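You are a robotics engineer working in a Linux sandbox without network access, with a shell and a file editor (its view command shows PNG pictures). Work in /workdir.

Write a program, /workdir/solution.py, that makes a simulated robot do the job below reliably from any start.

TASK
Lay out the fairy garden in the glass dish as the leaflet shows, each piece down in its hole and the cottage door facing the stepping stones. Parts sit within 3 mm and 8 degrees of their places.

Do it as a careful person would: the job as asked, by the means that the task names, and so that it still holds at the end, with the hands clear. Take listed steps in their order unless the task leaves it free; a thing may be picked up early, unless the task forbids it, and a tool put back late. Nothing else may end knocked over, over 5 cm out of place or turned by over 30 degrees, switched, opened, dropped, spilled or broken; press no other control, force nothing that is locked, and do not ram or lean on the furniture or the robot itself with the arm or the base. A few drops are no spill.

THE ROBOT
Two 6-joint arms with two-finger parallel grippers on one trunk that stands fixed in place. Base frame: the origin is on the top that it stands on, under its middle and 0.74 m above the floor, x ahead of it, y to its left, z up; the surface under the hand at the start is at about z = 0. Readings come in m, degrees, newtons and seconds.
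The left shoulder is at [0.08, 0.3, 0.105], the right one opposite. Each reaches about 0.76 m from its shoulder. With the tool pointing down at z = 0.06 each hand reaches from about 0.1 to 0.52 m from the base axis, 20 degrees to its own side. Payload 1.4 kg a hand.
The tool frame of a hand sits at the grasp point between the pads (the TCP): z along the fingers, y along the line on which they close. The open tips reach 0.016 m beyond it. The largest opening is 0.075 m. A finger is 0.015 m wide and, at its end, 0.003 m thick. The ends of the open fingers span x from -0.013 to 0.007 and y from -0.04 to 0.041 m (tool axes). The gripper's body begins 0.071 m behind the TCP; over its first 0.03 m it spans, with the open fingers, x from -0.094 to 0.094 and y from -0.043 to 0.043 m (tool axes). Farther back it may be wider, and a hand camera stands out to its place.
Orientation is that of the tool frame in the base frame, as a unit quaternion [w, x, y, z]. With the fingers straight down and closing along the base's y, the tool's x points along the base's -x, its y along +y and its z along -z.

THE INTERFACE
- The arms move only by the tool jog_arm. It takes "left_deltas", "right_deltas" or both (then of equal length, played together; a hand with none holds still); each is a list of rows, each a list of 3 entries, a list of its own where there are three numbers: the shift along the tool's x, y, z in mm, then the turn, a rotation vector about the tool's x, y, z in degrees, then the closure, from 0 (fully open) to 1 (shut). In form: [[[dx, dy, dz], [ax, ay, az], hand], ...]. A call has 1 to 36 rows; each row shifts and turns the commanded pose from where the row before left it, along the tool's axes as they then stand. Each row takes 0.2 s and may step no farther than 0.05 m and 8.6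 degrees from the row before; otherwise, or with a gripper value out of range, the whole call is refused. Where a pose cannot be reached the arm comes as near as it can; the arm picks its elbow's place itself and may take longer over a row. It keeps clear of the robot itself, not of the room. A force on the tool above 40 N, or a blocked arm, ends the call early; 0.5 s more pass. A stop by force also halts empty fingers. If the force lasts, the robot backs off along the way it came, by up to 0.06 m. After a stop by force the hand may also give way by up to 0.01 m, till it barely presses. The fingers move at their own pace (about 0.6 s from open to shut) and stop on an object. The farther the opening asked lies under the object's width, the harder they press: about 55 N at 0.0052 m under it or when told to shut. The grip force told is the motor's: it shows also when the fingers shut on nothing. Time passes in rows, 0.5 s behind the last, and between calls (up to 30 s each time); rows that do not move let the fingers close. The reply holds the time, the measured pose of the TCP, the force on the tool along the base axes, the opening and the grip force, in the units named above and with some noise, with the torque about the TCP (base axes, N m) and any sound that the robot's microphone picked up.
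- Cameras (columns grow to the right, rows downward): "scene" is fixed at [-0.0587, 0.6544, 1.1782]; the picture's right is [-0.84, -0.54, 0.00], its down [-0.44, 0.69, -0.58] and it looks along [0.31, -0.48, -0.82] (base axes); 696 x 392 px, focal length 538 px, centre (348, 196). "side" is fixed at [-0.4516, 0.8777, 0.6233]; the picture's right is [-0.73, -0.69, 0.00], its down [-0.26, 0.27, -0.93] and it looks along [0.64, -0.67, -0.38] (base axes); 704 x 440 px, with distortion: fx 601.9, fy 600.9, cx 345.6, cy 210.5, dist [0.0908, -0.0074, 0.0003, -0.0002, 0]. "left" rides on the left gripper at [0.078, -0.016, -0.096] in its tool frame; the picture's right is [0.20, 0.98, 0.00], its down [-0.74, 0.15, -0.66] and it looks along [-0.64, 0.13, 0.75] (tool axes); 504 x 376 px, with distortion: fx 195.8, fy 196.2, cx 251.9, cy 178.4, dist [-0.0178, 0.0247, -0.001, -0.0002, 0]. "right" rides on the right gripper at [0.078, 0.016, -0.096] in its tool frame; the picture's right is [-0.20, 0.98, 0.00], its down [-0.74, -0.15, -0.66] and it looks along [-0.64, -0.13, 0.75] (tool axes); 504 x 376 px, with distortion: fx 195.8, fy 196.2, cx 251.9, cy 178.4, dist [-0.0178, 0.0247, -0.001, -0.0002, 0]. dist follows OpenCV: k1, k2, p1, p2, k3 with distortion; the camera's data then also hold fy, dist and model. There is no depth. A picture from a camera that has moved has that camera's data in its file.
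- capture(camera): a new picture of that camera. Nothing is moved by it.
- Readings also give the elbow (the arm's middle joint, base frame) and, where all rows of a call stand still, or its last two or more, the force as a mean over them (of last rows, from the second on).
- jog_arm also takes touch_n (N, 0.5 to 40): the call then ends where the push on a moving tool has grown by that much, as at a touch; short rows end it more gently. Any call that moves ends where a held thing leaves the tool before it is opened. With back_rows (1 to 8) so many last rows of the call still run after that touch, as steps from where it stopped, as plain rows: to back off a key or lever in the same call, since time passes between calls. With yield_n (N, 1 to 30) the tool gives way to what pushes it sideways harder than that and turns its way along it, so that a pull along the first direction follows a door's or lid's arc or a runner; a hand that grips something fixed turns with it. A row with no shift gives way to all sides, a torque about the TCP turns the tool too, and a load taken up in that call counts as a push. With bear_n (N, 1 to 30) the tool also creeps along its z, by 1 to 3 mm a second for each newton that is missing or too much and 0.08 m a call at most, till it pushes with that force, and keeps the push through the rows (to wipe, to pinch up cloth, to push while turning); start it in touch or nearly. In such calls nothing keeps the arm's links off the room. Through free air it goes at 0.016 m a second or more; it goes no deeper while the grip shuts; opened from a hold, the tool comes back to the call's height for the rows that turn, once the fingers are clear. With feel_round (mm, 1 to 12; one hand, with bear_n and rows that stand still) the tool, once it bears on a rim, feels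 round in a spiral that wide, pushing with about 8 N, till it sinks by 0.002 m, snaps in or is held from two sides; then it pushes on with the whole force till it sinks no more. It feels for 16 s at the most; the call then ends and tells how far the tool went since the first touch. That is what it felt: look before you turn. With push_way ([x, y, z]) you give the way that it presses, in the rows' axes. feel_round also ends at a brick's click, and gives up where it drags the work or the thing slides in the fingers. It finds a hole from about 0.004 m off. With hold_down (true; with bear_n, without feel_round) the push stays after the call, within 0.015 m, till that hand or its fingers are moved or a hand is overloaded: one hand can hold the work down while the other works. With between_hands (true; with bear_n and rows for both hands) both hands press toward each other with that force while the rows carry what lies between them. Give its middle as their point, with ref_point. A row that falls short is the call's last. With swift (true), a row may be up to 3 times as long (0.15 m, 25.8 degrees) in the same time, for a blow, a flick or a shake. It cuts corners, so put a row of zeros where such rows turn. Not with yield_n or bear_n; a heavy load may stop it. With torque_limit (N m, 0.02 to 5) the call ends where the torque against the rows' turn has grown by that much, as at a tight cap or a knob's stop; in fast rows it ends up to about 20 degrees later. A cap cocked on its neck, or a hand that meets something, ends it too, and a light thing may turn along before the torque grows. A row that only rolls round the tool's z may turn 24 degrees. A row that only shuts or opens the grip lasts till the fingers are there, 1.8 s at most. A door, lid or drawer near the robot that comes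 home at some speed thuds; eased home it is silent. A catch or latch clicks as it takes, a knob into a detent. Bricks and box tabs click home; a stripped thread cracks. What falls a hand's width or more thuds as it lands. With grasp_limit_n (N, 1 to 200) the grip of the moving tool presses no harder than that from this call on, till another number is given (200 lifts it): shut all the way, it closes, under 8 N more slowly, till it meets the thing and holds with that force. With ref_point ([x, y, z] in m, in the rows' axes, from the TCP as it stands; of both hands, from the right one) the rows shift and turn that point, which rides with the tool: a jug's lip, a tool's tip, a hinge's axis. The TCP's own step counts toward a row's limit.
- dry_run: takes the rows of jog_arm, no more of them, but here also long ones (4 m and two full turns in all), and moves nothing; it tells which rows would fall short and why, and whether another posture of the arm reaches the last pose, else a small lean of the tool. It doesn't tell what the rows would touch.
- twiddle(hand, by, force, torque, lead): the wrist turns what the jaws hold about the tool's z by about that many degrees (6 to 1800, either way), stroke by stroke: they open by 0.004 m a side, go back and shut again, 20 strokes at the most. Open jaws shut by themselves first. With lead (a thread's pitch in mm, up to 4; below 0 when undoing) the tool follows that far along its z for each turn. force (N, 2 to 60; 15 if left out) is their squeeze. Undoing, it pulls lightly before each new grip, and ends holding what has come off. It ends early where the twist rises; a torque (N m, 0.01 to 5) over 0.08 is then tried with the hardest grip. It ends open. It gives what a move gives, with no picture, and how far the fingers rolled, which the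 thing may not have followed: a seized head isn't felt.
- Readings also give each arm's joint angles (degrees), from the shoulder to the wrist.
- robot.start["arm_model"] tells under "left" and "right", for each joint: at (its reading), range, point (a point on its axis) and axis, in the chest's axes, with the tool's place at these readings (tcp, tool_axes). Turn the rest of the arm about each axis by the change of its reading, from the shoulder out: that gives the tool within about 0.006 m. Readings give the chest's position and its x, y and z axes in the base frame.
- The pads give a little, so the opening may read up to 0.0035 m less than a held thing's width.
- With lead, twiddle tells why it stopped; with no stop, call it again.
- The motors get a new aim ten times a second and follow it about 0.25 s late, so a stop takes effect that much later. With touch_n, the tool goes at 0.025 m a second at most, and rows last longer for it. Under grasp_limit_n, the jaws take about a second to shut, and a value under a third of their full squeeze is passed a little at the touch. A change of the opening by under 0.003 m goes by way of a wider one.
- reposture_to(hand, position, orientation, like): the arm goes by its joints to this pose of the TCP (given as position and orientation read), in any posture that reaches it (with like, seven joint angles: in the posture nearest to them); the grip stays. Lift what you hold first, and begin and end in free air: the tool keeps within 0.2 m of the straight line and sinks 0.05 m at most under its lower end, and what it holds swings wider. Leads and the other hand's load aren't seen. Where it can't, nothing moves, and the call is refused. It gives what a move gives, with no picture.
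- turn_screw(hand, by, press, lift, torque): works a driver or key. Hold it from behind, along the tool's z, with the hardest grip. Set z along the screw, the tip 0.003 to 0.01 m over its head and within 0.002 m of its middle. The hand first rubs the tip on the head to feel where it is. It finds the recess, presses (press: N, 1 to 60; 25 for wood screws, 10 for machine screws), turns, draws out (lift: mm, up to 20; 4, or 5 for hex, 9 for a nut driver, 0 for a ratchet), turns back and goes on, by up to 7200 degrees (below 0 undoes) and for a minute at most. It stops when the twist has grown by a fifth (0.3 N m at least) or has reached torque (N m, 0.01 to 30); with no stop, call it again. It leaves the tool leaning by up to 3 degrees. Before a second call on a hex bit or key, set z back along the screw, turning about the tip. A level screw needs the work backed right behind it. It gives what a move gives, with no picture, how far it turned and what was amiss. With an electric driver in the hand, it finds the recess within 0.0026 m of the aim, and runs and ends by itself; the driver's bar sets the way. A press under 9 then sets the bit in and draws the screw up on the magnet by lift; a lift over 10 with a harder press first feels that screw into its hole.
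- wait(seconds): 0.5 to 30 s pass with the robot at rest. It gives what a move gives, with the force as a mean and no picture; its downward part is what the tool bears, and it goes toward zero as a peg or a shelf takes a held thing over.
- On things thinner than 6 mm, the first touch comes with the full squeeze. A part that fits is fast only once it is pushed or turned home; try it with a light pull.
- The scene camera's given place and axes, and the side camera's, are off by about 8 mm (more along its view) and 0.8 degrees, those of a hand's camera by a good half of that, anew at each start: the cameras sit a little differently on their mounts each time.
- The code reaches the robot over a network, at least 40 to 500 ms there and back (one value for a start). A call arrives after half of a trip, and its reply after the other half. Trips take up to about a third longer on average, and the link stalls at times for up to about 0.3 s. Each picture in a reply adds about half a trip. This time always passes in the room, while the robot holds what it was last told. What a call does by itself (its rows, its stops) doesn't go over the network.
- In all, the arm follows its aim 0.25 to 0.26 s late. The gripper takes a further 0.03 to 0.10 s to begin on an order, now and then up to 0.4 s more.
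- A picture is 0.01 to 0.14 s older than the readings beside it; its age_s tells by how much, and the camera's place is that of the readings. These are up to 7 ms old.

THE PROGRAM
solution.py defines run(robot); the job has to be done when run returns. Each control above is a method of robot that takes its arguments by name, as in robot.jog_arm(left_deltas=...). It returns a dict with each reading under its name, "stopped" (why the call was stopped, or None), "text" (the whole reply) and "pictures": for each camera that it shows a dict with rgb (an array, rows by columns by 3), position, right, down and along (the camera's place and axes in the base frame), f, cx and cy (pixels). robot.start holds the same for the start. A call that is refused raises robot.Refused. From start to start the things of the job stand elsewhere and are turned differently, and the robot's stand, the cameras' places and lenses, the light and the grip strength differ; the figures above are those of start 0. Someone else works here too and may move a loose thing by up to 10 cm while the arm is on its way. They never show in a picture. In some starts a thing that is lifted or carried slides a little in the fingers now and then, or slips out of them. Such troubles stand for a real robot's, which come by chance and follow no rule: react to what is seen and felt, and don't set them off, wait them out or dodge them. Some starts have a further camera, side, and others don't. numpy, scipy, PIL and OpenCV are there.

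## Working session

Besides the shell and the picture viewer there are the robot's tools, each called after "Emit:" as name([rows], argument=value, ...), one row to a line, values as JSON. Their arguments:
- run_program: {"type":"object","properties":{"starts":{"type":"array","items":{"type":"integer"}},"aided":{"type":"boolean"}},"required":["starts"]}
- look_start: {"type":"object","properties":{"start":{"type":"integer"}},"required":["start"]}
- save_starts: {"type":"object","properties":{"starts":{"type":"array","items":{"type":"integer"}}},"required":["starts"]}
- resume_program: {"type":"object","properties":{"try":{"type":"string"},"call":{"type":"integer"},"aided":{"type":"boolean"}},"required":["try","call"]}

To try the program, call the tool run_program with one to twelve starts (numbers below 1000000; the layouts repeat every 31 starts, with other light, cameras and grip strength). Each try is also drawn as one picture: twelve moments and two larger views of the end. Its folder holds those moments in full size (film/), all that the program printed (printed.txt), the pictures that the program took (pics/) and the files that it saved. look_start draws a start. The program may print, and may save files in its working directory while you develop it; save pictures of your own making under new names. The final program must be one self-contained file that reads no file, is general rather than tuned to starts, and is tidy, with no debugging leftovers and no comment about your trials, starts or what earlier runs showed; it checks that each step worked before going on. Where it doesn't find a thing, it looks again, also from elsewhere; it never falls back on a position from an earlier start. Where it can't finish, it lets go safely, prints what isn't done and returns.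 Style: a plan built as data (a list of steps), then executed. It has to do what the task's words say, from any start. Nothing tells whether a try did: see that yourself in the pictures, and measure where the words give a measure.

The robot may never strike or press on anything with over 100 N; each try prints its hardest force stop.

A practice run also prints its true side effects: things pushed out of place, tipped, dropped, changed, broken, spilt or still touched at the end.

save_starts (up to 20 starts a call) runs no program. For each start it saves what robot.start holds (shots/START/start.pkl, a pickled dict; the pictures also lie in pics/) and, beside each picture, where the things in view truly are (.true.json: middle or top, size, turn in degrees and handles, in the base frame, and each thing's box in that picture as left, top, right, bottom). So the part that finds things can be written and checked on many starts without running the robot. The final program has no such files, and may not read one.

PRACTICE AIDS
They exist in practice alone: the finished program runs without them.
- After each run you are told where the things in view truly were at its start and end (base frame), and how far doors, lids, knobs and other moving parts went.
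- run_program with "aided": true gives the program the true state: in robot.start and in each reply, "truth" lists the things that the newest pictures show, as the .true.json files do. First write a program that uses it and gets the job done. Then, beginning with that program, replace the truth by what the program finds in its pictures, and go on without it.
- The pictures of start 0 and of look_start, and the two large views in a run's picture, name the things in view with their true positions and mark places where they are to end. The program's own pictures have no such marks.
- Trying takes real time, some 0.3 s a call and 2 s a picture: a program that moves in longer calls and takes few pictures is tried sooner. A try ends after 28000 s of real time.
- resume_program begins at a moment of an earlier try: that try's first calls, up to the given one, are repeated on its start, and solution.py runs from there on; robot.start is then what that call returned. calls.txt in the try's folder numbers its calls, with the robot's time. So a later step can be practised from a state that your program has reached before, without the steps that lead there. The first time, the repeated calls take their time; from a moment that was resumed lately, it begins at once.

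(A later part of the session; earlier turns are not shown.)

```bash
cd /workdir; cat src/p3*.py src/p4*.py
```

```text
# ----------------------------------------------------------------------------- pictures

DIRECTIONS = 8
Outline = namedtuple("Outline", "point pixel normal weight side")
Patches = namedtuple("Patches", "point weight paint")
Fit = namedtuple("Fit", "score evidence pose information pull shown")


class Picture:
    """One picture, with the means to compare a posed shape with it."""

    def __init__(self, data, camera, joints=None, fingers=None):
        self.rgb = np.ascontiguousarray(data["rgb"], np.uint8)
        self.size = np.array(self.rgb.shape[1::-1])
        self.focal = np.array([data["f"], data.get("fy", data["f"])])
        self.middle = np.array([data["cx"], data["cy"]])
        self.distortion = np.array(data.get("dist", np.zeros(5)), float)
        self.camera, self.joints, self.fingers = camera, joints, fingers
        self.refresh()

    def refresh(self):
        """Take the camera's pose from the newest calibration."""
        self.blockers = []
        if self.joints is not None:
            self.camera.parent.assume(self.joints)
            self.blockers = [(self.fingers, self.camera.parent.pose)]
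        self.pose = self.camera.pose
        self.eye = origin(self.pose)

    def project(self, points):
        local = (points - self.eye) @ self.pose[:3, :3]
        depth = np.maximum(local[..., Z], 1e-4)
        x, y = np.clip(local[..., X] / depth, -2, 2), np.clip(local[..., Y] / depth, -2, 2)
        k1, k2, p1, p2, k3 = self.distortion
        r = x * x + y * y
        gain = 1 + r * (k1 + r * (k2 + r * k3))
        bent = [x * gain + 2 * p1 * x * y + p2 * (r + 2 * x * x), y * gain + p1 * (r + 2 * y * y) + 2 * p2 * x * y]
        return self.middle + self.focal * np.stack(bent, -1)

    def scale(self, point):
        """Pixels to a metre at a point."""
        return self.focal[0] / length(point - self.eye)

    def sees(self, points, blockers=()):
        pixels = self.project(points)
        seen = ((pixels > 3) & (pixels < self.size - 4)).all(-1)
        for shape, pose in [*self.blockers, *blockers]:
            if not seen.any():
                break
            local = apply(inverse(pose), np.vstack([self.eye, points]))
            eye, local = local[0], local[1:]
            rays = unit(local - eye)
            for solid in shape.solids:
                towards = solid.centre - eye
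                close = seen & (towards @ towards - (rays @ towards) ** 2 < solid.radius ** 2)
                if close.any():
                    seen[close] = ~solid.hides(eye, local[close])
        return seen

    @staticmethod
    def sample(image, pixels):
        pixels = pixels.astype(np.float32)
        if pixels.ndim == 2:
            return cv2.remap(image, pixels[None], None, cv2.INTER_LINEAR)[0]
        return cv2.remap(image, pixels, None, cv2.INTER_LINEAR)

    @cached_property
    def clear(self):
        """1 where the gripper is not in the way."""
        mask = np.ones(self.rgb.shape[:2], np.uint8)
        for shape, pose in self.blockers:
            for solid in shape.solids:
                cv2.fillConvexPoly(mask, cv2.convexHull(self.project(solid.corners).astype(np.int32)), 0)
        return cv2.erode(mask, np.ones((5, 5)))

    @cached_property
    def white(self):
        """The colour of the grey table in this picture."""
        table = grid(np.arange(0, 0.6, 0.01), np.arange(-0.7, 0.8, 0.01), [0])
        table = table[self.sees(table)]
        sources = [self.sample(self.rgb, self.project(table))] if len(table) else []
        for colours in sources + [self.rgb[::4, ::4].reshape(-1, 3)]:
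            high, low = colours.max(1).astype(float), colours.min(1)
            grey = colours[(high > 80) & (low > 0.76 * high) & (high < 250)]
            if len(grey) > 150:
                blueness = grey[:, 2] / grey[:, 0]
                return np.median(grey[blueness >= np.median(blueness)], 0).astype(np.float32)
        return np.full(3, 150, np.float32)

    def paint_maps(self):
        """For each paint, how well each pixel agrees with it (0 to 100)."""
        hue, saturation, value = cv2.split(cv2.cvtColor(self.rgb / self.white, cv2.COLOR_RGB2HSV))
        hue[hue > 300] -= 360
        green = np.ascontiguousarray(self.rgb[..., 1])
        contrast = green / (cv2.medianBlur(green, 61) + np.float32(1))
        maps = []
        for bands in PAINTS.values():
            agreement = np.float32(1)
            for channel, (a, b, c, d) in zip((hue, saturation, value, contrast), bands):
                agreement = np.minimum(agreement, np.minimum((channel - a) / (b - a), (d - channel) / (d - c)))
            maps.append((100 * np.maximum(agreement, 0)).astype(np.int8))
        return maps

    def paint(self, name):
        return self.responses[DIRECTIONS + PAINT_INDEX[name]].view(np.uint8)

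    @cached_property
    def gradients(self):
        """The slopes of each colour along the rows and the columns, in 32nds of a level a pixel."""
        smooth = cv2.GaussianBlur(self.rgb.astype(np.float32), (0, 0), 0.6)
        return [cv2.Scharr(smooth, cv2.CV_32F, *order).astype(np.int16) for order in ((1, 0), (0, 1))]

    @cached_property
    def responses(self):
        """Maps (-100 to 100) of edges in each direction, followed by those of the paints."""
        gx, gy = (cv2.GaussianBlur(gradient / np.float32(32), (0, 0), 0.7) for gradient in self.gradients)
        xx, yy, xy = (np.einsum("ijk,ijk->ij", a, b) for a, b in ((gx, gx), (gy, gy), (gx, gy)))
        gain = 100 / (xx + yy + 30)
        angles = np.arange(DIRECTIONS, dtype=np.float32) * 2 * np.pi / DIRECTIONS
        maps = [((xx - yy) * np.cos(angle) + 2 * xy * np.sin(angle)) * gain for angle in angles]
        maps = np.concatenate([np.array(maps, np.int8), self.paint_maps()])
        maps[:, [0, -1]] = maps[:, :, [0, -1]] = 0
        return maps

    def outline(self, shape, pose, blockers):
        """The edges of a shape that show, and their share of those that face the camera."""
        edges = shape.edges
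        view = apply(inverse(pose), self.eye[None]) - edges.point
        first, second = (view * edges.face).sum(1) > 0, (view * edges.other_face).sum(1) > 0
        edges = subset(edges, np.where(edges.sharp, first | second, first ^ second))
        points = apply(pose, edges.point)
        pixels = self.project(points)
        along = (self.project(points + 0.1 * edges.along @ pose[:3, :3].T) - pixels) * 10
        outline = Outline(points, pixels, unit(along[:, ::-1] * (-1, 1)), length(along) * edges.trust, edges.side)
        seen = self.sees(points, [(shape, pose), *blockers])
        return subset(outline, seen), edges.trust[seen].sum() / max(edges.trust.sum(), 1e-9)

    def patches(self, shape, pose, blockers):
        """The painted spots of a shape that show; small marks count for more than their area."""
        spots = shape.spots
        area = spots.area * (unit(apply(inverse(pose), self.eye[None]) - spots.point) * spots.face).sum(1)
        patches = subset(Patches(apply(pose, spots.point), area, spots.paint), area > 0.2 * spots.area)
        patches = subset(patches, self.sees(patches.point, [(shape, pose), *blockers]))
        weight = patches.weight / np.sqrt(np.bincount(patches.paint, patches.weight)[patches.paint])
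        return patches._replace(weight=weight / max(weight.sum(), 1e-9))

    def lookup(self, channels, pixels):
        columns = np.clip(pixels[..., 0], 0, self.size[0] - 1)
        rows = np.clip(pixels[..., 1], 0, self.size[1] - 1)
        return self.responses.ravel().take((channels * self.size[1] + rows) * self.size[0] + columns)

    def nearest_edges(self, outline, reach):
        """How far along each normal the picture's edge lies, and how clear it is (0 to 1)."""
        steps = np.arange(-reach - 0.5, reach + 0.51, 0.5)
        probes = outline.pixel[:, None] + steps[:, None] * outline.normal[:, None]
        gx, gy = (cv2.remap(image, probes.astype(np.float32), None, cv2.INTER_CUBIC) / 32 for image in self.gradients)
        across = gx * outline.normal[:, None, :1] + gy * outline.normal[:, None, 1:]
        strength = length(across) * (across.sum(-1) * outline.side[:, None] >= 0)
        clarity = (strength ** 2 / ((gx * gx + gy * gy).sum(-1) + 12)) ** 2
        before, here, after = strength[:, :-2], strength[:, 1:-1], strength[:, 2:]
        clarity = clarity[:, 1:-1] * ((here >= before) & (here > after))
        best = (clarity * np.sqrt(here) / (1 + 2 * (steps[1:-1] / reach) ** 2)).argmax(1)
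        before, here, after, clarity = (v[np.arange(len(best)), best] for v in (before, here, after, clarity))
        between = np.clip(0.25 * (before - after) / np.minimum(before - 2 * here + after, -1e-6), -0.5, 0.5)
        return steps[best + 1] + between, clarity

    def scan(self, shape, pose, doubt, blockers):
        """Coarse search round a pose, as wide as its covariance: (merit, pose) pairs, best first."""
        outline, patches = self.outline(shape, pose, blockers)[0], self.patches(shape, pose, blockers)
        if len(outline.point) < 6 or len(patches.point) < 2:
            return []
        outline = subset(outline, np.searchsorted(np.cumsum(outline.weight), np.arange(0.5, 70) / 70 * outline.weight.sum()))
        patches = subset(patches, np.searchsorted(np.cumsum(patches.weight), np.arange(0.5, 35) / 35))
        direction = np.arctan2(outline.normal[:, 1], outline.normal[:, 0]) * DIRECTIONS / np.pi
        channels = np.r_[direction.round().astype(int) % DIRECTIONS, patches.paint + DIRECTIONS].astype(np.int32)
        points = apply(inverse(pose), np.vstack([outline.point, patches.point]))
        values, vectors = np.linalg.eigh(doubt)
        root = vectors * np.sqrt(np.maximum(values, 0))

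        # Split the doubt into what slides the shape across the picture and what deforms it.
        pixels = self.project(apply(pose, points))
        motion = (self.project(apply(nudged(pose, 0.01 * root.T), points)) - pixels) / 0.01
        slide = motion.mean(1)
        unslide = np.linalg.solve(slide.T @ slide + 0.3 * np.eye(2), slide.T)
        draws = np.random.default_rng(0).normal(size=(60, 6))
        draws -= draws @ slide @ unslide
        deformation = np.sqrt(np.square(np.tensordot(draws, motion, 1)).sum(-1).mean())
        draws = np.vstack([np.zeros(6), draws[:int(8 * deformation ** 2)]])
        reach = np.minimum(3 * length(slide.T) + 1, 70)
        stride = 1 if reach.max() < 7 else 2 if reach.max() < 30 else 3
        slides = grid(*(np.arange(-(r // stride), r // stride + 1) * stride for r in reach)).astype(np.int32)
        cost = np.square(slides @ unslide).sum(1)
        slides, cost = slides[cost < 12], cost[cost < 12]
        found = []
        for draw, pixels in zip(draws, self.project(apply(nudged(pose, draws @ root.T), points))):
            merit = self.lookup(channels, pixels.round().astype(np.int32) + slides[:, None]).mean(1) / 100 - 0.004 * cost
            best = merit.argmax()
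            found.append((merit[best], root @ (draw + slides[best] @ unslide)))
        found.sort(key=lambda pair: -pair[0])
        return [(merit, nudged(pose, step)) for merit, step in found[:3]]

    def refine(self, shape, start, pose, doubt, blockers, reaches=(4, 3, 2, 2, 1.5)):
        """Pull a shape from `start` onto the picture's edges, with (pose, doubt) as the prior."""
        step = change(pose, start)
        for reach in reaches:
            current = nudged(pose, step)
            outline, shown = self.outline(shape, current, blockers)
            if len(outline.point) < 6:
                return None
            offset, clarity = self.nearest_edges(outline, reach)
            moved = self.project(outline.point + 1e-5 * np.eye(3)[:, None]) - outline.pixel
            slope = (moved * outline.normal).sum(-1).T / 1e-5
            jacobian = np.c_[np.cross(outline.point - origin(current), slope), slope]
            target = offset + jacobian @ step
            for _ in range(3):
                weight = 2 * outline.weight * clarity / (1 + (offset / (0.3 * reach)) ** 2) ** 1.5
                information, pull = (jacobian.T * weight) @ jacobian, (jacobian.T * weight) @ target
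                step = doubt @ np.linalg.solve(np.eye(6) + information @ doubt, pull)
                offset = target - jacobian @ step
        current = nudged(pose, step)
        edges = np.average(clarity * np.exp(-0.5 * (offset / 0.7) ** 2), weights=outline.weight + 1e-9)
        score = edges * self.painted(shape, current, blockers)
        extent = (outline.weight / self.scale(outline.point)).sum() / shape.radius
        return Fit(score, score * extent ** 0.75, current, information, pull, shown)

    def painted(self, shape, pose, blockers):
        """How well the picture's colours agree with those of a posed shape (0 to 1)."""
        patches = self.patches(shape, pose, blockers)
        pixels = self.project(patches.point).round().astype(int)
        return self.lookup(patches.paint + DIRECTIONS, pixels) @ patches.weight / 100

    def match(self, shape, pose, doubt, blockers=()):
        """The best fit of a shape near a pose, or None if it is out of sight."""
        fits = [self.refine(shape, start, pose, doubt, blockers) for _, start in self.scan(shape, pose, doubt, blockers)]
        return max(filter(None, fits), key=lambda fit: fit.evidence, default=None)
# ---------------------------------------------------------------------------- estimation

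class Belief:
    """An extended Kalman filter over the errors of all frames."""

    def __init__(self):
        self.frames = []
        self.covariance = np.zeros((0, 0))

    def add(self, frame, deviations):
        self.frames.append(frame)
        self.covariance = block_diag(self.covariance, np.diag(np.square(deviations)))
        return slice(len(self.covariance) - len(deviations), len(self.covariance))

    def relation(self, frame, reference=None, at=None):
        """How a frame's pose, seen from a reference, depends on the errors, and its covariance."""
        jacobian = frame.jacobian() - (reference.jacobian() if reference else 0)
        jacobian = adjoint(shift(-(origin(frame.pose) if at is None else at))) @ jacobian
        return jacobian, jacobian @ self.covariance @ jacobian.T

    def correct(self, jacobian, information, pull):
        """Take in a measurement of jacobian @ errors, given in information form."""
        cross = self.covariance @ jacobian.T
        gain = cross @ np.linalg.inv(np.eye(len(pull)) + information @ jacobian @ cross)
        self.covariance -= gain @ information @ cross.T
        self.covariance = (self.covariance + self.covariance.T) / 2
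        errors = gain @ pull
        for frame in self.frames:
            frame.absorb(errors[frame.slots])


class Frame:
    """An uncertain pose within a parent frame, or on the table if it has none."""

    def __init__(self, belief, parent, local, deviations):
        self.belief, self.parent, self.local = belief, parent, local
        self.slots = belief.add(self, deviations)

    @property
    def pose(self):
        return self.parent.pose @ self.local if self.parent else self.local

    def absorb(self, step):
        self.local = nudged(self.local, step)

    def twists(self):
        place = shift(origin(self.local))
        return adjoint(self.parent.pose @ place if self.parent else place)

    def jacobian(self):
        jacobian = self.parent.jacobian() if self.parent else np.zeros((6, len(self.belief.covariance)))
        jacobian[:, self.slots] = self.twists()
        return jacobian

    def loosen(self, deviations, keep=1.0):
        """Add doubt; with keep=0, forget all that was known of this frame's errors."""
        covariance = self.belief.covariance
        covariance[self.slots] *= keep
        covariance[:, self.slots] *= keep
        covariance[self.slots, self.slots] += np.diag(np.square(deviations))


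class Linkage(Frame):
    """An arm's joints, whose errors are an offset and a sag under weight for each."""

    def __init__(self, belief, base):
        self.errors = np.r_[np.zeros(6), 0, 0.08, 0.12, 0.3, 0.6, 0.15] * DEG
        offsets, sags = (0.7, 0.8, 0.8, 2.5, 2.5, 2.5), (0, 0.05, 0.1, 0.3, 0.3, 0.2)
        super().__init__(belief, base, np.eye(4), np.r_[offsets, sags] * DEG)
        self.assume(np.zeros(6))

    def bias(self, joints):
        return self.errors[:6] + self.errors[6:] * gravity_torques(joints)

    def assume(self, joints):
        self.joints, self.torques = joints, gravity_torques(joints)
        self.absorb(0)

    def absorb(self, step):
        self.errors += step
        *self.links, self.local = link_poses(self.joints + self.errors[:6] + self.errors[6:] * self.torques)

    def twists(self):
        base = self.parent.pose
        axes = np.array([adjoint(base @ link)[:, axis] for link, axis in zip(self.links, JOINT_AXES)]).T
        return np.c_[axes, axes * self.torques]


class Tool(Frame):
    """Where a hand truly is. Its own error is the play that the arm's model leaves over."""

    PLAY = spread(0.15, 0.17, 0.65, 0.5)

    def __init__(self, belief, side):
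        self.base = Frame(belief, None, shift(SHOULDER[side]), spread(0.8, 0.4, 8, 4))
        self.linkage = Linkage(belief, self.base)
        palm = Frame(belief, self.linkage, shift((0.9 * MM, 0, -2.7 * MM)), spread(0.15, 0.15, 0.5, 0.8))
        super().__init__(belief, palm, np.eye(4), self.PLAY)

    def assume(self, joints):
        """Set the joint readings. The farther they moved, the less is known of the play."""
        moved = abs(joints - self.linkage.joints).max()
        if moved > 0:
            keep = 0.8 * np.exp(-moved / (25 * DEG)) if moved > 0.12 * DEG else 1
            self.local = nudged(np.eye(4), keep * change(np.eye(4), self.local))
            self.loosen(self.PLAY * np.sqrt(1 - keep ** 2), keep)
            self.linkage.assume(joints)

    def pose_at(self, joints):
        return self.base.pose @ link_poses(joints + self.linkage.bias(joints))[-1] @ self.parent.local @ self.local

    def joints_for(self, pose):
        """The joint readings at which the hand truly has this pose."""
        true = joint_angles(inverse(self.base.pose) @ pose @ inverse(self.parent.local @ self.local))
        return true - self.linkage.bias(true - self.linkage.errors[:6])
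```

```bash
cd /workdir; cat src/p5*.py
```

```text
# ----------------------------------------------------------------------------- the world

CELL = 4 * MM
TABLE = np.stack(np.meshgrid(np.arange(-0.08, 0.72, CELL), np.arange(-0.8, 1.02, CELL), [0], indexing="ij"), -1)[:, :, 0]
IN_REACH = (TABLE[..., X] > -0.03) & (length(abs(TABLE[..., :2]) - SHOULDER["left"][:2]) < 0.72)
# Scores of a fit: under MISSING a thing is not there, from FOUND on it is, and from SURE on beyond doubt.
MISSING, FOUND, SURE = 0.12, 0.25, 0.42
IN_SLOT = spread(0.5, 1.2, 0.8, 0.2)
Verdict = namedtuple("Verdict", "score evidence pose")


class Thing(Frame):
    """A thing on the table. It is `known` while its place is, and has a `seat` once it is set into its hole."""

    def __init__(self, belief, name):
        super().__init__(belief, None, np.eye(4), np.zeros(6))
        self.name, self.kind, self.shape = name, KINDS[name], KINDS[name].shape
        self.known, self.ever_seen, self.seat = False, False, None
        self.false_leads = []

    @property
    def centre(self):
        return self.centre_at(self.pose)

    def centre_at(self, pose):
        return apply(pose, self.shape.centre[None])[0]

    @property
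    def tilt(self):
        return np.arccos(np.clip(self.pose[Z, Z], -1, 1))

    @property
    def held(self):
        return isinstance(self.parent, Tool)

    @property
    def home(self):
        """Whether it stands straight and all the way down in its seat."""
        if not (self.known and self.seat):
            return False
        miss = change(self.seat.local, self.local)
        return (length(miss[:2]) < 6 * DEG and (abs(miss[Z]) < 7 * DEG or not self.kind.yaws)
                and length(miss[3:5]) < 4 * MM and miss[5] < 0.6 * self.seat.depth)

    @property
    def freedom(self):
        """How far it may have shifted between two looks, in its parent's axes."""
        spin = bool(self.kind.yaws)
        if self.held:
            return np.array([3 * DEG, 8 * DEG, 3 * DEG * spin, 3 * MM, 0.3 * MM, 4 * MM])
        if self.seat:
            return spread(8, 3 * spin, 1.5, 3)
        if self.parent:
            return spread(0, 0, 3, 0)
        if self.tilt > 2 * DEG or self.pose[Z, 3] > 0.03:
            return spread(8, 8, 5, 1.5)
        return spread(0, spin * 0.2 / self.shape.radius, 5, 0)

    def gap(self, points):
        """About how far each point lies outside the thing."""
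        local = apply(inverse(self.pose), points)
        return np.min([(local @ solid.planes[:, :3].T + solid.planes[:, 3]).max(1) for solid in self.shape.solids], 0)

    def slack(self, pose):
        """How far a resting pose that was guessed from a mosaic may be off."""
        across = 4 + 40 * self.shape.radius
        if pose[Z, 3] > 0.04:
            return spread(8, 10, across, 4)
        if pose[Z, Z] < 0.99:
            return spread(8, 10, across, 1)
        return spread(0.05, 7 if self.kind.yaws else 0, across, 0.1)

    def put(self, pose, deviations, parent=None, seat=None):
        self.parent, self.local, self.seat = parent, pose, seat
        self.known = self.ever_seen = True
        self.loosen(deviations, keep=0)


class World:
    """All that the robot knows of the table, and how it learns more from pictures."""

    def __init__(self, names):
        self.belief = Belief()
        self.dish, self.holder = Thing(self.belief, "dish"), Thing(self.belief, "holder")
        self.leaflets = [Thing(self.belief, "leaflet") for _ in range(2)]
        self.pieces = [Thing(self.belief, name) for name in sorted(names, key=list(KINDS).index)]
        self.things = [self.dish, self.holder, *self.leaflets, *self.pieces]
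        self.clutter = np.zeros(TABLE.shape[:2], bool)

    def others(self, thing):
        return [other for other in self.things if other.known and other is not thing]

    def blockers(self, picture, thing, pose):
        """The things that may hide a thing at that pose."""
        sight = thing.centre_at(pose) - picture.eye
        hiding = []
        for other in self.others(thing):
            offset = other.centre - picture.eye
            aside = offset - sight * np.clip(offset @ sight / (sight @ sight), 0, 1)
            if length(aside) < other.shape.radius + thing.shape.radius:
                hiding.append((other.shape, other.pose))
        return hiding

    def support(self, points, thing):
        """Height of the surface on which a piece would stand at these points."""
        height = np.zeros(points.shape[:-1])
        for base in (self.holder, self.dish):
            if base.known and thing in self.pieces:
                size = base.shape.corners.max(0)
                height[(abs(apply(inverse(base.pose), points))[..., :2] < size[:2]).all(-1)] = size[Z]
        return height

    def observe(self, picture, thing, still=False, weight=1.0):
        """Look for a thing about where it is believed to be, and learn from it if it shows.

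        Unless it is taken to be `still`, a shifted pose competes with the believed one.
        Returns the score of the fit, or None if the thing is out of sight.
        """
        picture.refresh()
        if thing is self.dish:
            thing.shape = dish_shape(frozenset(piece.seat.name for piece in self.pieces if piece.seat))
        jacobian, doubt = self.belief.relation(thing, picture.camera)
        loose = jacobian[:, thing.slots] * thing.freedom
        wide = doubt + loose @ loose.T
        blockers = self.blockers(picture, thing, thing.pose)
        fit = picture.match(thing.shape, thing.pose, doubt, blockers)
        if fit is None or fit.shown < (0.06 if thing is self.dish else 0.25):
            return None
        if not still and fit.shown > 0.25:
            other = picture.match(thing.shape, thing.pose, wide, blockers)
            fit = other if other and other.evidence > 1.12 * fit.evidence else fit
        if fit.score >= FOUND:
            information, pull = (weight * part for part in tempered(fit, picture, thing.shape))
            shifted = surprise(doubt, information, pull) > surprise(wide, information, pull) + 4
            if shifted and (weight < 1 or not still): log("    shifted", thing.name, surprise(doubt, information, pull) - surprise(wide, information, pull), weight, change(thing.pose, fit.pose) / spread(1, 1, 1, 1))  # DEV
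            if shifted and not still:
                thing.loosen(thing.freedom)
            if not shifted or weight == 1:
                self.belief.correct(jacobian, information, pull)
        return fit.score

    def review(self, picture, centre, skip):
        """Take the pieces round a point as landmarks; those that are plainly gone are no longer known."""
        for piece in self.pieces:
            if piece.known and piece not in skip and length(piece.centre - centre) < 0.13:
                score = self.observe(picture, piece, still=True, weight=0.3)
                if score is not None and score < MISSING and not piece.seat and self.share(picture, piece, piece.pose) > 0.9:
                    log("    gone", piece.name, score, versus(piece))  # DEV
                    piece.known = False

    def check_facing(self, picture, piece):
        """Turn a piece that has a front round in the belief, if its paint shows that it faces the other way."""
        if len(piece.kind.yaws) == 1:
            picture.refresh()
            blockers = self.blockers(picture, piece, piece.pose)
            kept, swapped = (picture.painted(piece.shape, piece.pose @ turn(Z, angle), blockers) for angle in (0, np.pi))
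            log("    facing", kept, swapped)  # DEV
            if swapped > kept + 0.08:
                piece.local = piece.local @ turn(Z, np.pi)

    def share(self, picture, thing, pose):
        """How much of a thing at that pose is in a picture's sight."""
        points = apply(pose, thing.shape.spots.point[::3])
        return picture.sees(points, self.blockers(picture, thing, pose)).mean() if picture.sees(points).any() else 0.0

    def views(self, pictures, thing, pose):
        """The pictures that should show a thing at that pose, the best first."""
        rated = []
        for picture in pictures:
            size = picture.scale(origin(pose))
            share = self.share(picture, thing, pose) if size * thing.shape.radius > 5 and size > 280 else 0
            rated += [(size * share ** 2, picture)] * int(share > 0.35)
        return [picture for _, picture in sorted(rated, key=lambda pair: -pair[0])]

    @staticmethod
    def mosaic(pictures, paint, heights):
        """A map of the table: how much of a paint the pictures show at these heights."""
        points = (TABLE + np.multiply.outer(heights, UP)).astype(np.float32)
        total, weights = 0.0, 0.02
        for picture in pictures:
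            pixels = picture.project(points)
            weight = picture.sample(picture.clear, pixels) * np.minimum(picture.scale(points) / 600, 1) ** 3
            total = total + weight * picture.sample(picture.paint(paint), pixels) / 100
            weights = weights + weight
        return (total / weights).astype(np.float32)

    def guesses(self, pictures, thing, rest):
        """Where a mosaic suggests the thing, resting that way: a list of poses for each spot."""
        paint, height, size = thing.kind.mark
        rest = raised(rest, -apply(rest, thing.shape.corners)[:, Z].min())
        mark = apply(rest, UP[None] * height * MM)[0]
        floor = self.support(TABLE, thing)
        mosaic = self.mosaic(pictures, paint, floor + mark[Z])
        for other in self.others(thing):
            if other.name == "leaflet" or other.kind.mark[0] == paint:
                cv2.fillConvexPoly(mosaic, cv2.convexHull(cell_of(apply(other.pose, other.shape.corners))[:, ::-1].copy()), 0)
        if np.isscalar(size):
            inner, outer = (cv2.GaussianBlur(mosaic, (0, 0), k * size * MM / CELL) for k in (0.55, 1.3))
            merit, facing = inner - outer, 0 * mosaic
            yaws = np.arange(0, 360, 20) if rest[Z, Z] < 0.99 else np.arange(0, 360 / len(thing.kind.yaws), 18) if thing.kind.yaws else [0]
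        else:
            angles = np.arange(-90, 90, 5) if len(size) == 2 else np.arange(-20, 21, 4)
            merits = np.array([cv2.filter2D(mosaic, -1, stencil(size, angle), borderType=cv2.BORDER_CONSTANT) for angle in angles])
            merit, facing, yaws = merits.max(0), angles[merits.argmax(0)], [0, 180][:len(size)]
        peaks = np.argwhere((merit == cv2.dilate(merit, np.ones((7, 7)))) & (merit > max(0.03, 0.3 * merit[IN_REACH].max())) & IN_REACH)
        peaks = sorted(map(tuple, peaks), key=lambda peak: -merit[peak])[:10 if paint == "light" else 4]
        return [shift(TABLE[peak] + floor[peak] * UP) @ turn(Z, (facing[peak] + np.array(yaws)) * DEG)
                @ shift(mark * (-1, -1, 0)) @ rest for peak in peaks]

    def weigh(self, pictures, thing, poses):
        """The best of the poses at one spot, and how well the pictures agree on it."""
        views = self.views(pictures, thing, poses[0])[:4]
        if not views:
            return Verdict(0.0, 0.0, poses[0])
        blockers = [self.blockers(view, thing, poses[0]) for view in views]
        doubts = [self.belief.relation(view.camera, self.dish if self.dish.known else None, origin(poses[0]))[1] for view in views]
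        slack = np.diag(thing.slack(poses[0]) ** 2)

        def promise(pose):
            return sum(max([merit for merit, _ in view.scan(thing.shape, pose, doubt + slack, hiding)], default=0)
                       for view, doubt, hiding in list(zip(views, doubts, blockers))[:2])

        results = []
        for pose in sorted(poses, key=promise)[-3:] if len(poses) > 3 else poses:
            scores, left = [], slack
            for view, doubt, hiding in zip(views, doubts, blockers):
                fit = view.match(thing.shape, pose, doubt + left, hiding)
                scores.append(fit[:2] if fit else (0.0, 0.0))
                if fit and fit.score > FOUND:
                    information, pull = tempered(fit, view, thing.shape)
                    gain = left @ np.linalg.inv(np.eye(6) + information @ (doubt + left))
                    pose, left = nudged(pose, gain @ pull), left - gain @ information @ left
            results.append(Verdict(*np.mean(sorted(scores)[-3:], 0) * (1 - 0.3 / len(views) ** 2), pose))
        return max(results, key=lambda verdict: verdict.evidence)

    def find(self, pictures, thing, least, fallen):
        """Search the pictures for a thing, wherever it may be."""
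        rests = [turn(X, x * DEG) @ turn(Y, y * DEG) for x, y in ((0, 0), *(thing.kind.tips if fallen else ()))]
        found = [self.weigh(pictures, thing, poses) for rest in rests for poses in self.guesses(pictures, thing, rest)]
        found = [verdict for verdict in found if verdict.score >= least
                 and not self.taken(thing, verdict.pose) and self.steady(thing, verdict.pose)]
        log("find", thing.name, [(round(float(s), 2), round(float(e), 2), *(origin(p) * 1000).round().astype(int).tolist(), int(np.arccos(min(p[2, 2], 1)) / DEG)) for s, e, p in sorted(found, key=lambda r: -r[0])[:4]])  # DEV
        if not found:
            return

        # The spot is the likeliest one near where the thing was; a thing mostly stands upright.
        def likelihood(verdict):
            centre = thing.centre_at(verdict.pose)
            away = length(centre - (thing if thing.ever_seen else self.dish).centre)
            return verdict.score - 0.2 * away - 0.15 * sum(length(centre - lead) < 0.02 for lead in thing.false_leads)

        spot = thing.centre_at(max(found, key=likelihood).pose)
        there = [verdict for verdict in found if length(thing.centre_at(verdict.pose) - spot) < 0.03]
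        pose = max(there, key=lambda verdict: verdict.evidence * (1.15 if verdict.pose[Z, Z] > 0.999 else 1)).pose
        thing.put(pose, thing.slack(pose))
        self.study(pictures, thing)

    def taken(self, thing, pose):
        """Whether another piece already stands there."""
        centre = thing.centre_at(pose)
        return thing in self.pieces and any(length(other.centre - centre) < 0.5 * (other.shape.radius + thing.shape.radius)
                                            for other in self.others(thing) if other in self.pieces)

    def steady(self, thing, pose):
        """Whether a thing could rest like that, by itself or leaning on another."""
        corners = apply(pose, thing.shape.corners)
        feet = corners[corners[:, Z] < corners[:, Z].min() + 5 * MM, :2].astype(np.float32)
        centre = thing.centre_at(pose)[:2]
        return (cv2.pointPolygonTest(cv2.convexHull(feet / MM), tuple(centre / MM), True) > -1.5
                or any(other.gap(corners).min() < 5 * MM for other in self.others(thing)))

    def study(self, pictures, thing):
        """Learn a thing's pose from pictures in which it stood still; returns the best score."""
        scores = [self.observe(picture, thing, still=True) for picture in self.views(pictures, thing, thing.pose)[:10]]
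        return max(filter(None, scores), default=0)

    def find_fence(self, pictures, fence):
        """Look for a fence in the holder's slots."""
        for slot in HOLDER_SLOTS if self.holder.known else ():
            pose = self.holder.pose @ slot
            if not self.taken(fence, pose) and self.stands_at(pictures, fence, pose, FOUND):
                fence.put(slot, IN_SLOT, self.holder)
                self.study(pictures, fence)
                return

    def stands_at(self, pictures, thing, pose, least):
        verdict = self.weigh(pictures, thing, [pose])
        log("    stands", thing.name, verdict.score, (origin(verdict.pose) - origin(pose)) / MM)  # DEV
        return verdict.score >= least and length(origin(verdict.pose) - origin(pose)) < 7 * MM

    def take_stock(self, pictures, least):
        """Find all that is not known: where it was, else standing, else fallen over."""
        for fallen in (False, True):
            for thing in self.things:
                if thing.known or fallen and not thing.kind.tips:
                    continue
                for picture in pictures:
                    picture.refresh()
                if thing.seat and self.stands_at(pictures, thing, thing.pose, FOUND):
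                    thing.known = True
                    for picture in self.views(pictures, thing, thing.pose)[:3]:
                        self.observe(picture, thing)
                elif thing.name == "fence":
                    self.find_fence(pictures, thing)
                if not thing.known:
                    top_heavy = "toadstool" in thing.name
                    self.find(pictures, thing, least, fallen or top_heavy or thing.ever_seen)

    def map_clutter(self, pictures):
        """Note the wooden things that are no part of this job."""
        wood = self.mosaic(pictures, "wood", np.full(TABLE.shape[:2], 22 * MM))
        for thing in self.others(None):
            outline = cv2.convexHull(cell_of(apply(thing.pose, thing.shape.corners))[:, ::-1].copy())
            cv2.fillConvexPoly(wood, outline, 0)
            cv2.polylines(wood, [outline], True, 0, 5)
        solid = cv2.morphologyEx((cv2.GaussianBlur(wood, (0, 0), 2) > 0.35).astype(np.uint8), cv2.MORPH_CLOSE, np.ones((9, 9)))
        self.clutter = cv2.morphologyEx(solid, cv2.MORPH_OPEN, np.ones((7, 7))) > 0


def cell_of(points, cell=CELL):
    return ((points[..., :2] - TABLE[0, 0, :2]) / cell).round().astype(np.int32)


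@lru_cache(maxsize=None)
def stencil(size, angle):
    """A filter for a rectangle with these half sides, or for the foot of a sheet that wide."""
    reach = np.arange(-60, 61) * CELL
    x, y, _ = apply(turn(Z, -angle * DEG), grid(reach, reach, [0])).T.reshape(3, len(reach), -1) / MM
    if len(size) == 2:
        outside = np.maximum(abs(x) - size[0], abs(y) - size[1])
    else:
        outside = np.where(x < 60, np.maximum(-x, abs(y) - size[0]), np.inf)
    inner, border = outside < 0, (outside > 0) & (outside < 30)
    return (inner / inner.sum() - border / border.sum()).astype(np.float32)


def tempered(fit, picture, shape):
    """A fit's information, less what blur and the model's own faults take from it."""
    centre = apply(fit.pose, shape.centre[None])[0]
    sight, scale = centre - picture.eye, picture.scale(centre)
    rough = 1 + (shape.radius / 0.16) ** 6
    size = shape.radius * scale / rough
    noise = block_diag(np.eye(3) * (0.4 / size) ** 2,
                       np.eye(3) * (0.2 * rough / scale) ** 2 + np.outer(sight, sight) * (0.25 / size) ** 2)
    shrink = np.linalg.inv(np.eye(6) + fit.information @ noise)
    return shrink @ fit.information, shrink @ fit.pull


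def surprise(doubt, information, pull):
    """The negative log likelihood of a measurement under a prior, but for a constant."""
    widening = np.eye(6) + information @ doubt
    return 0.5 * (np.linalg.slogdet(widening)[1] - pull @ doubt @ np.linalg.solve(widening, pull))
```

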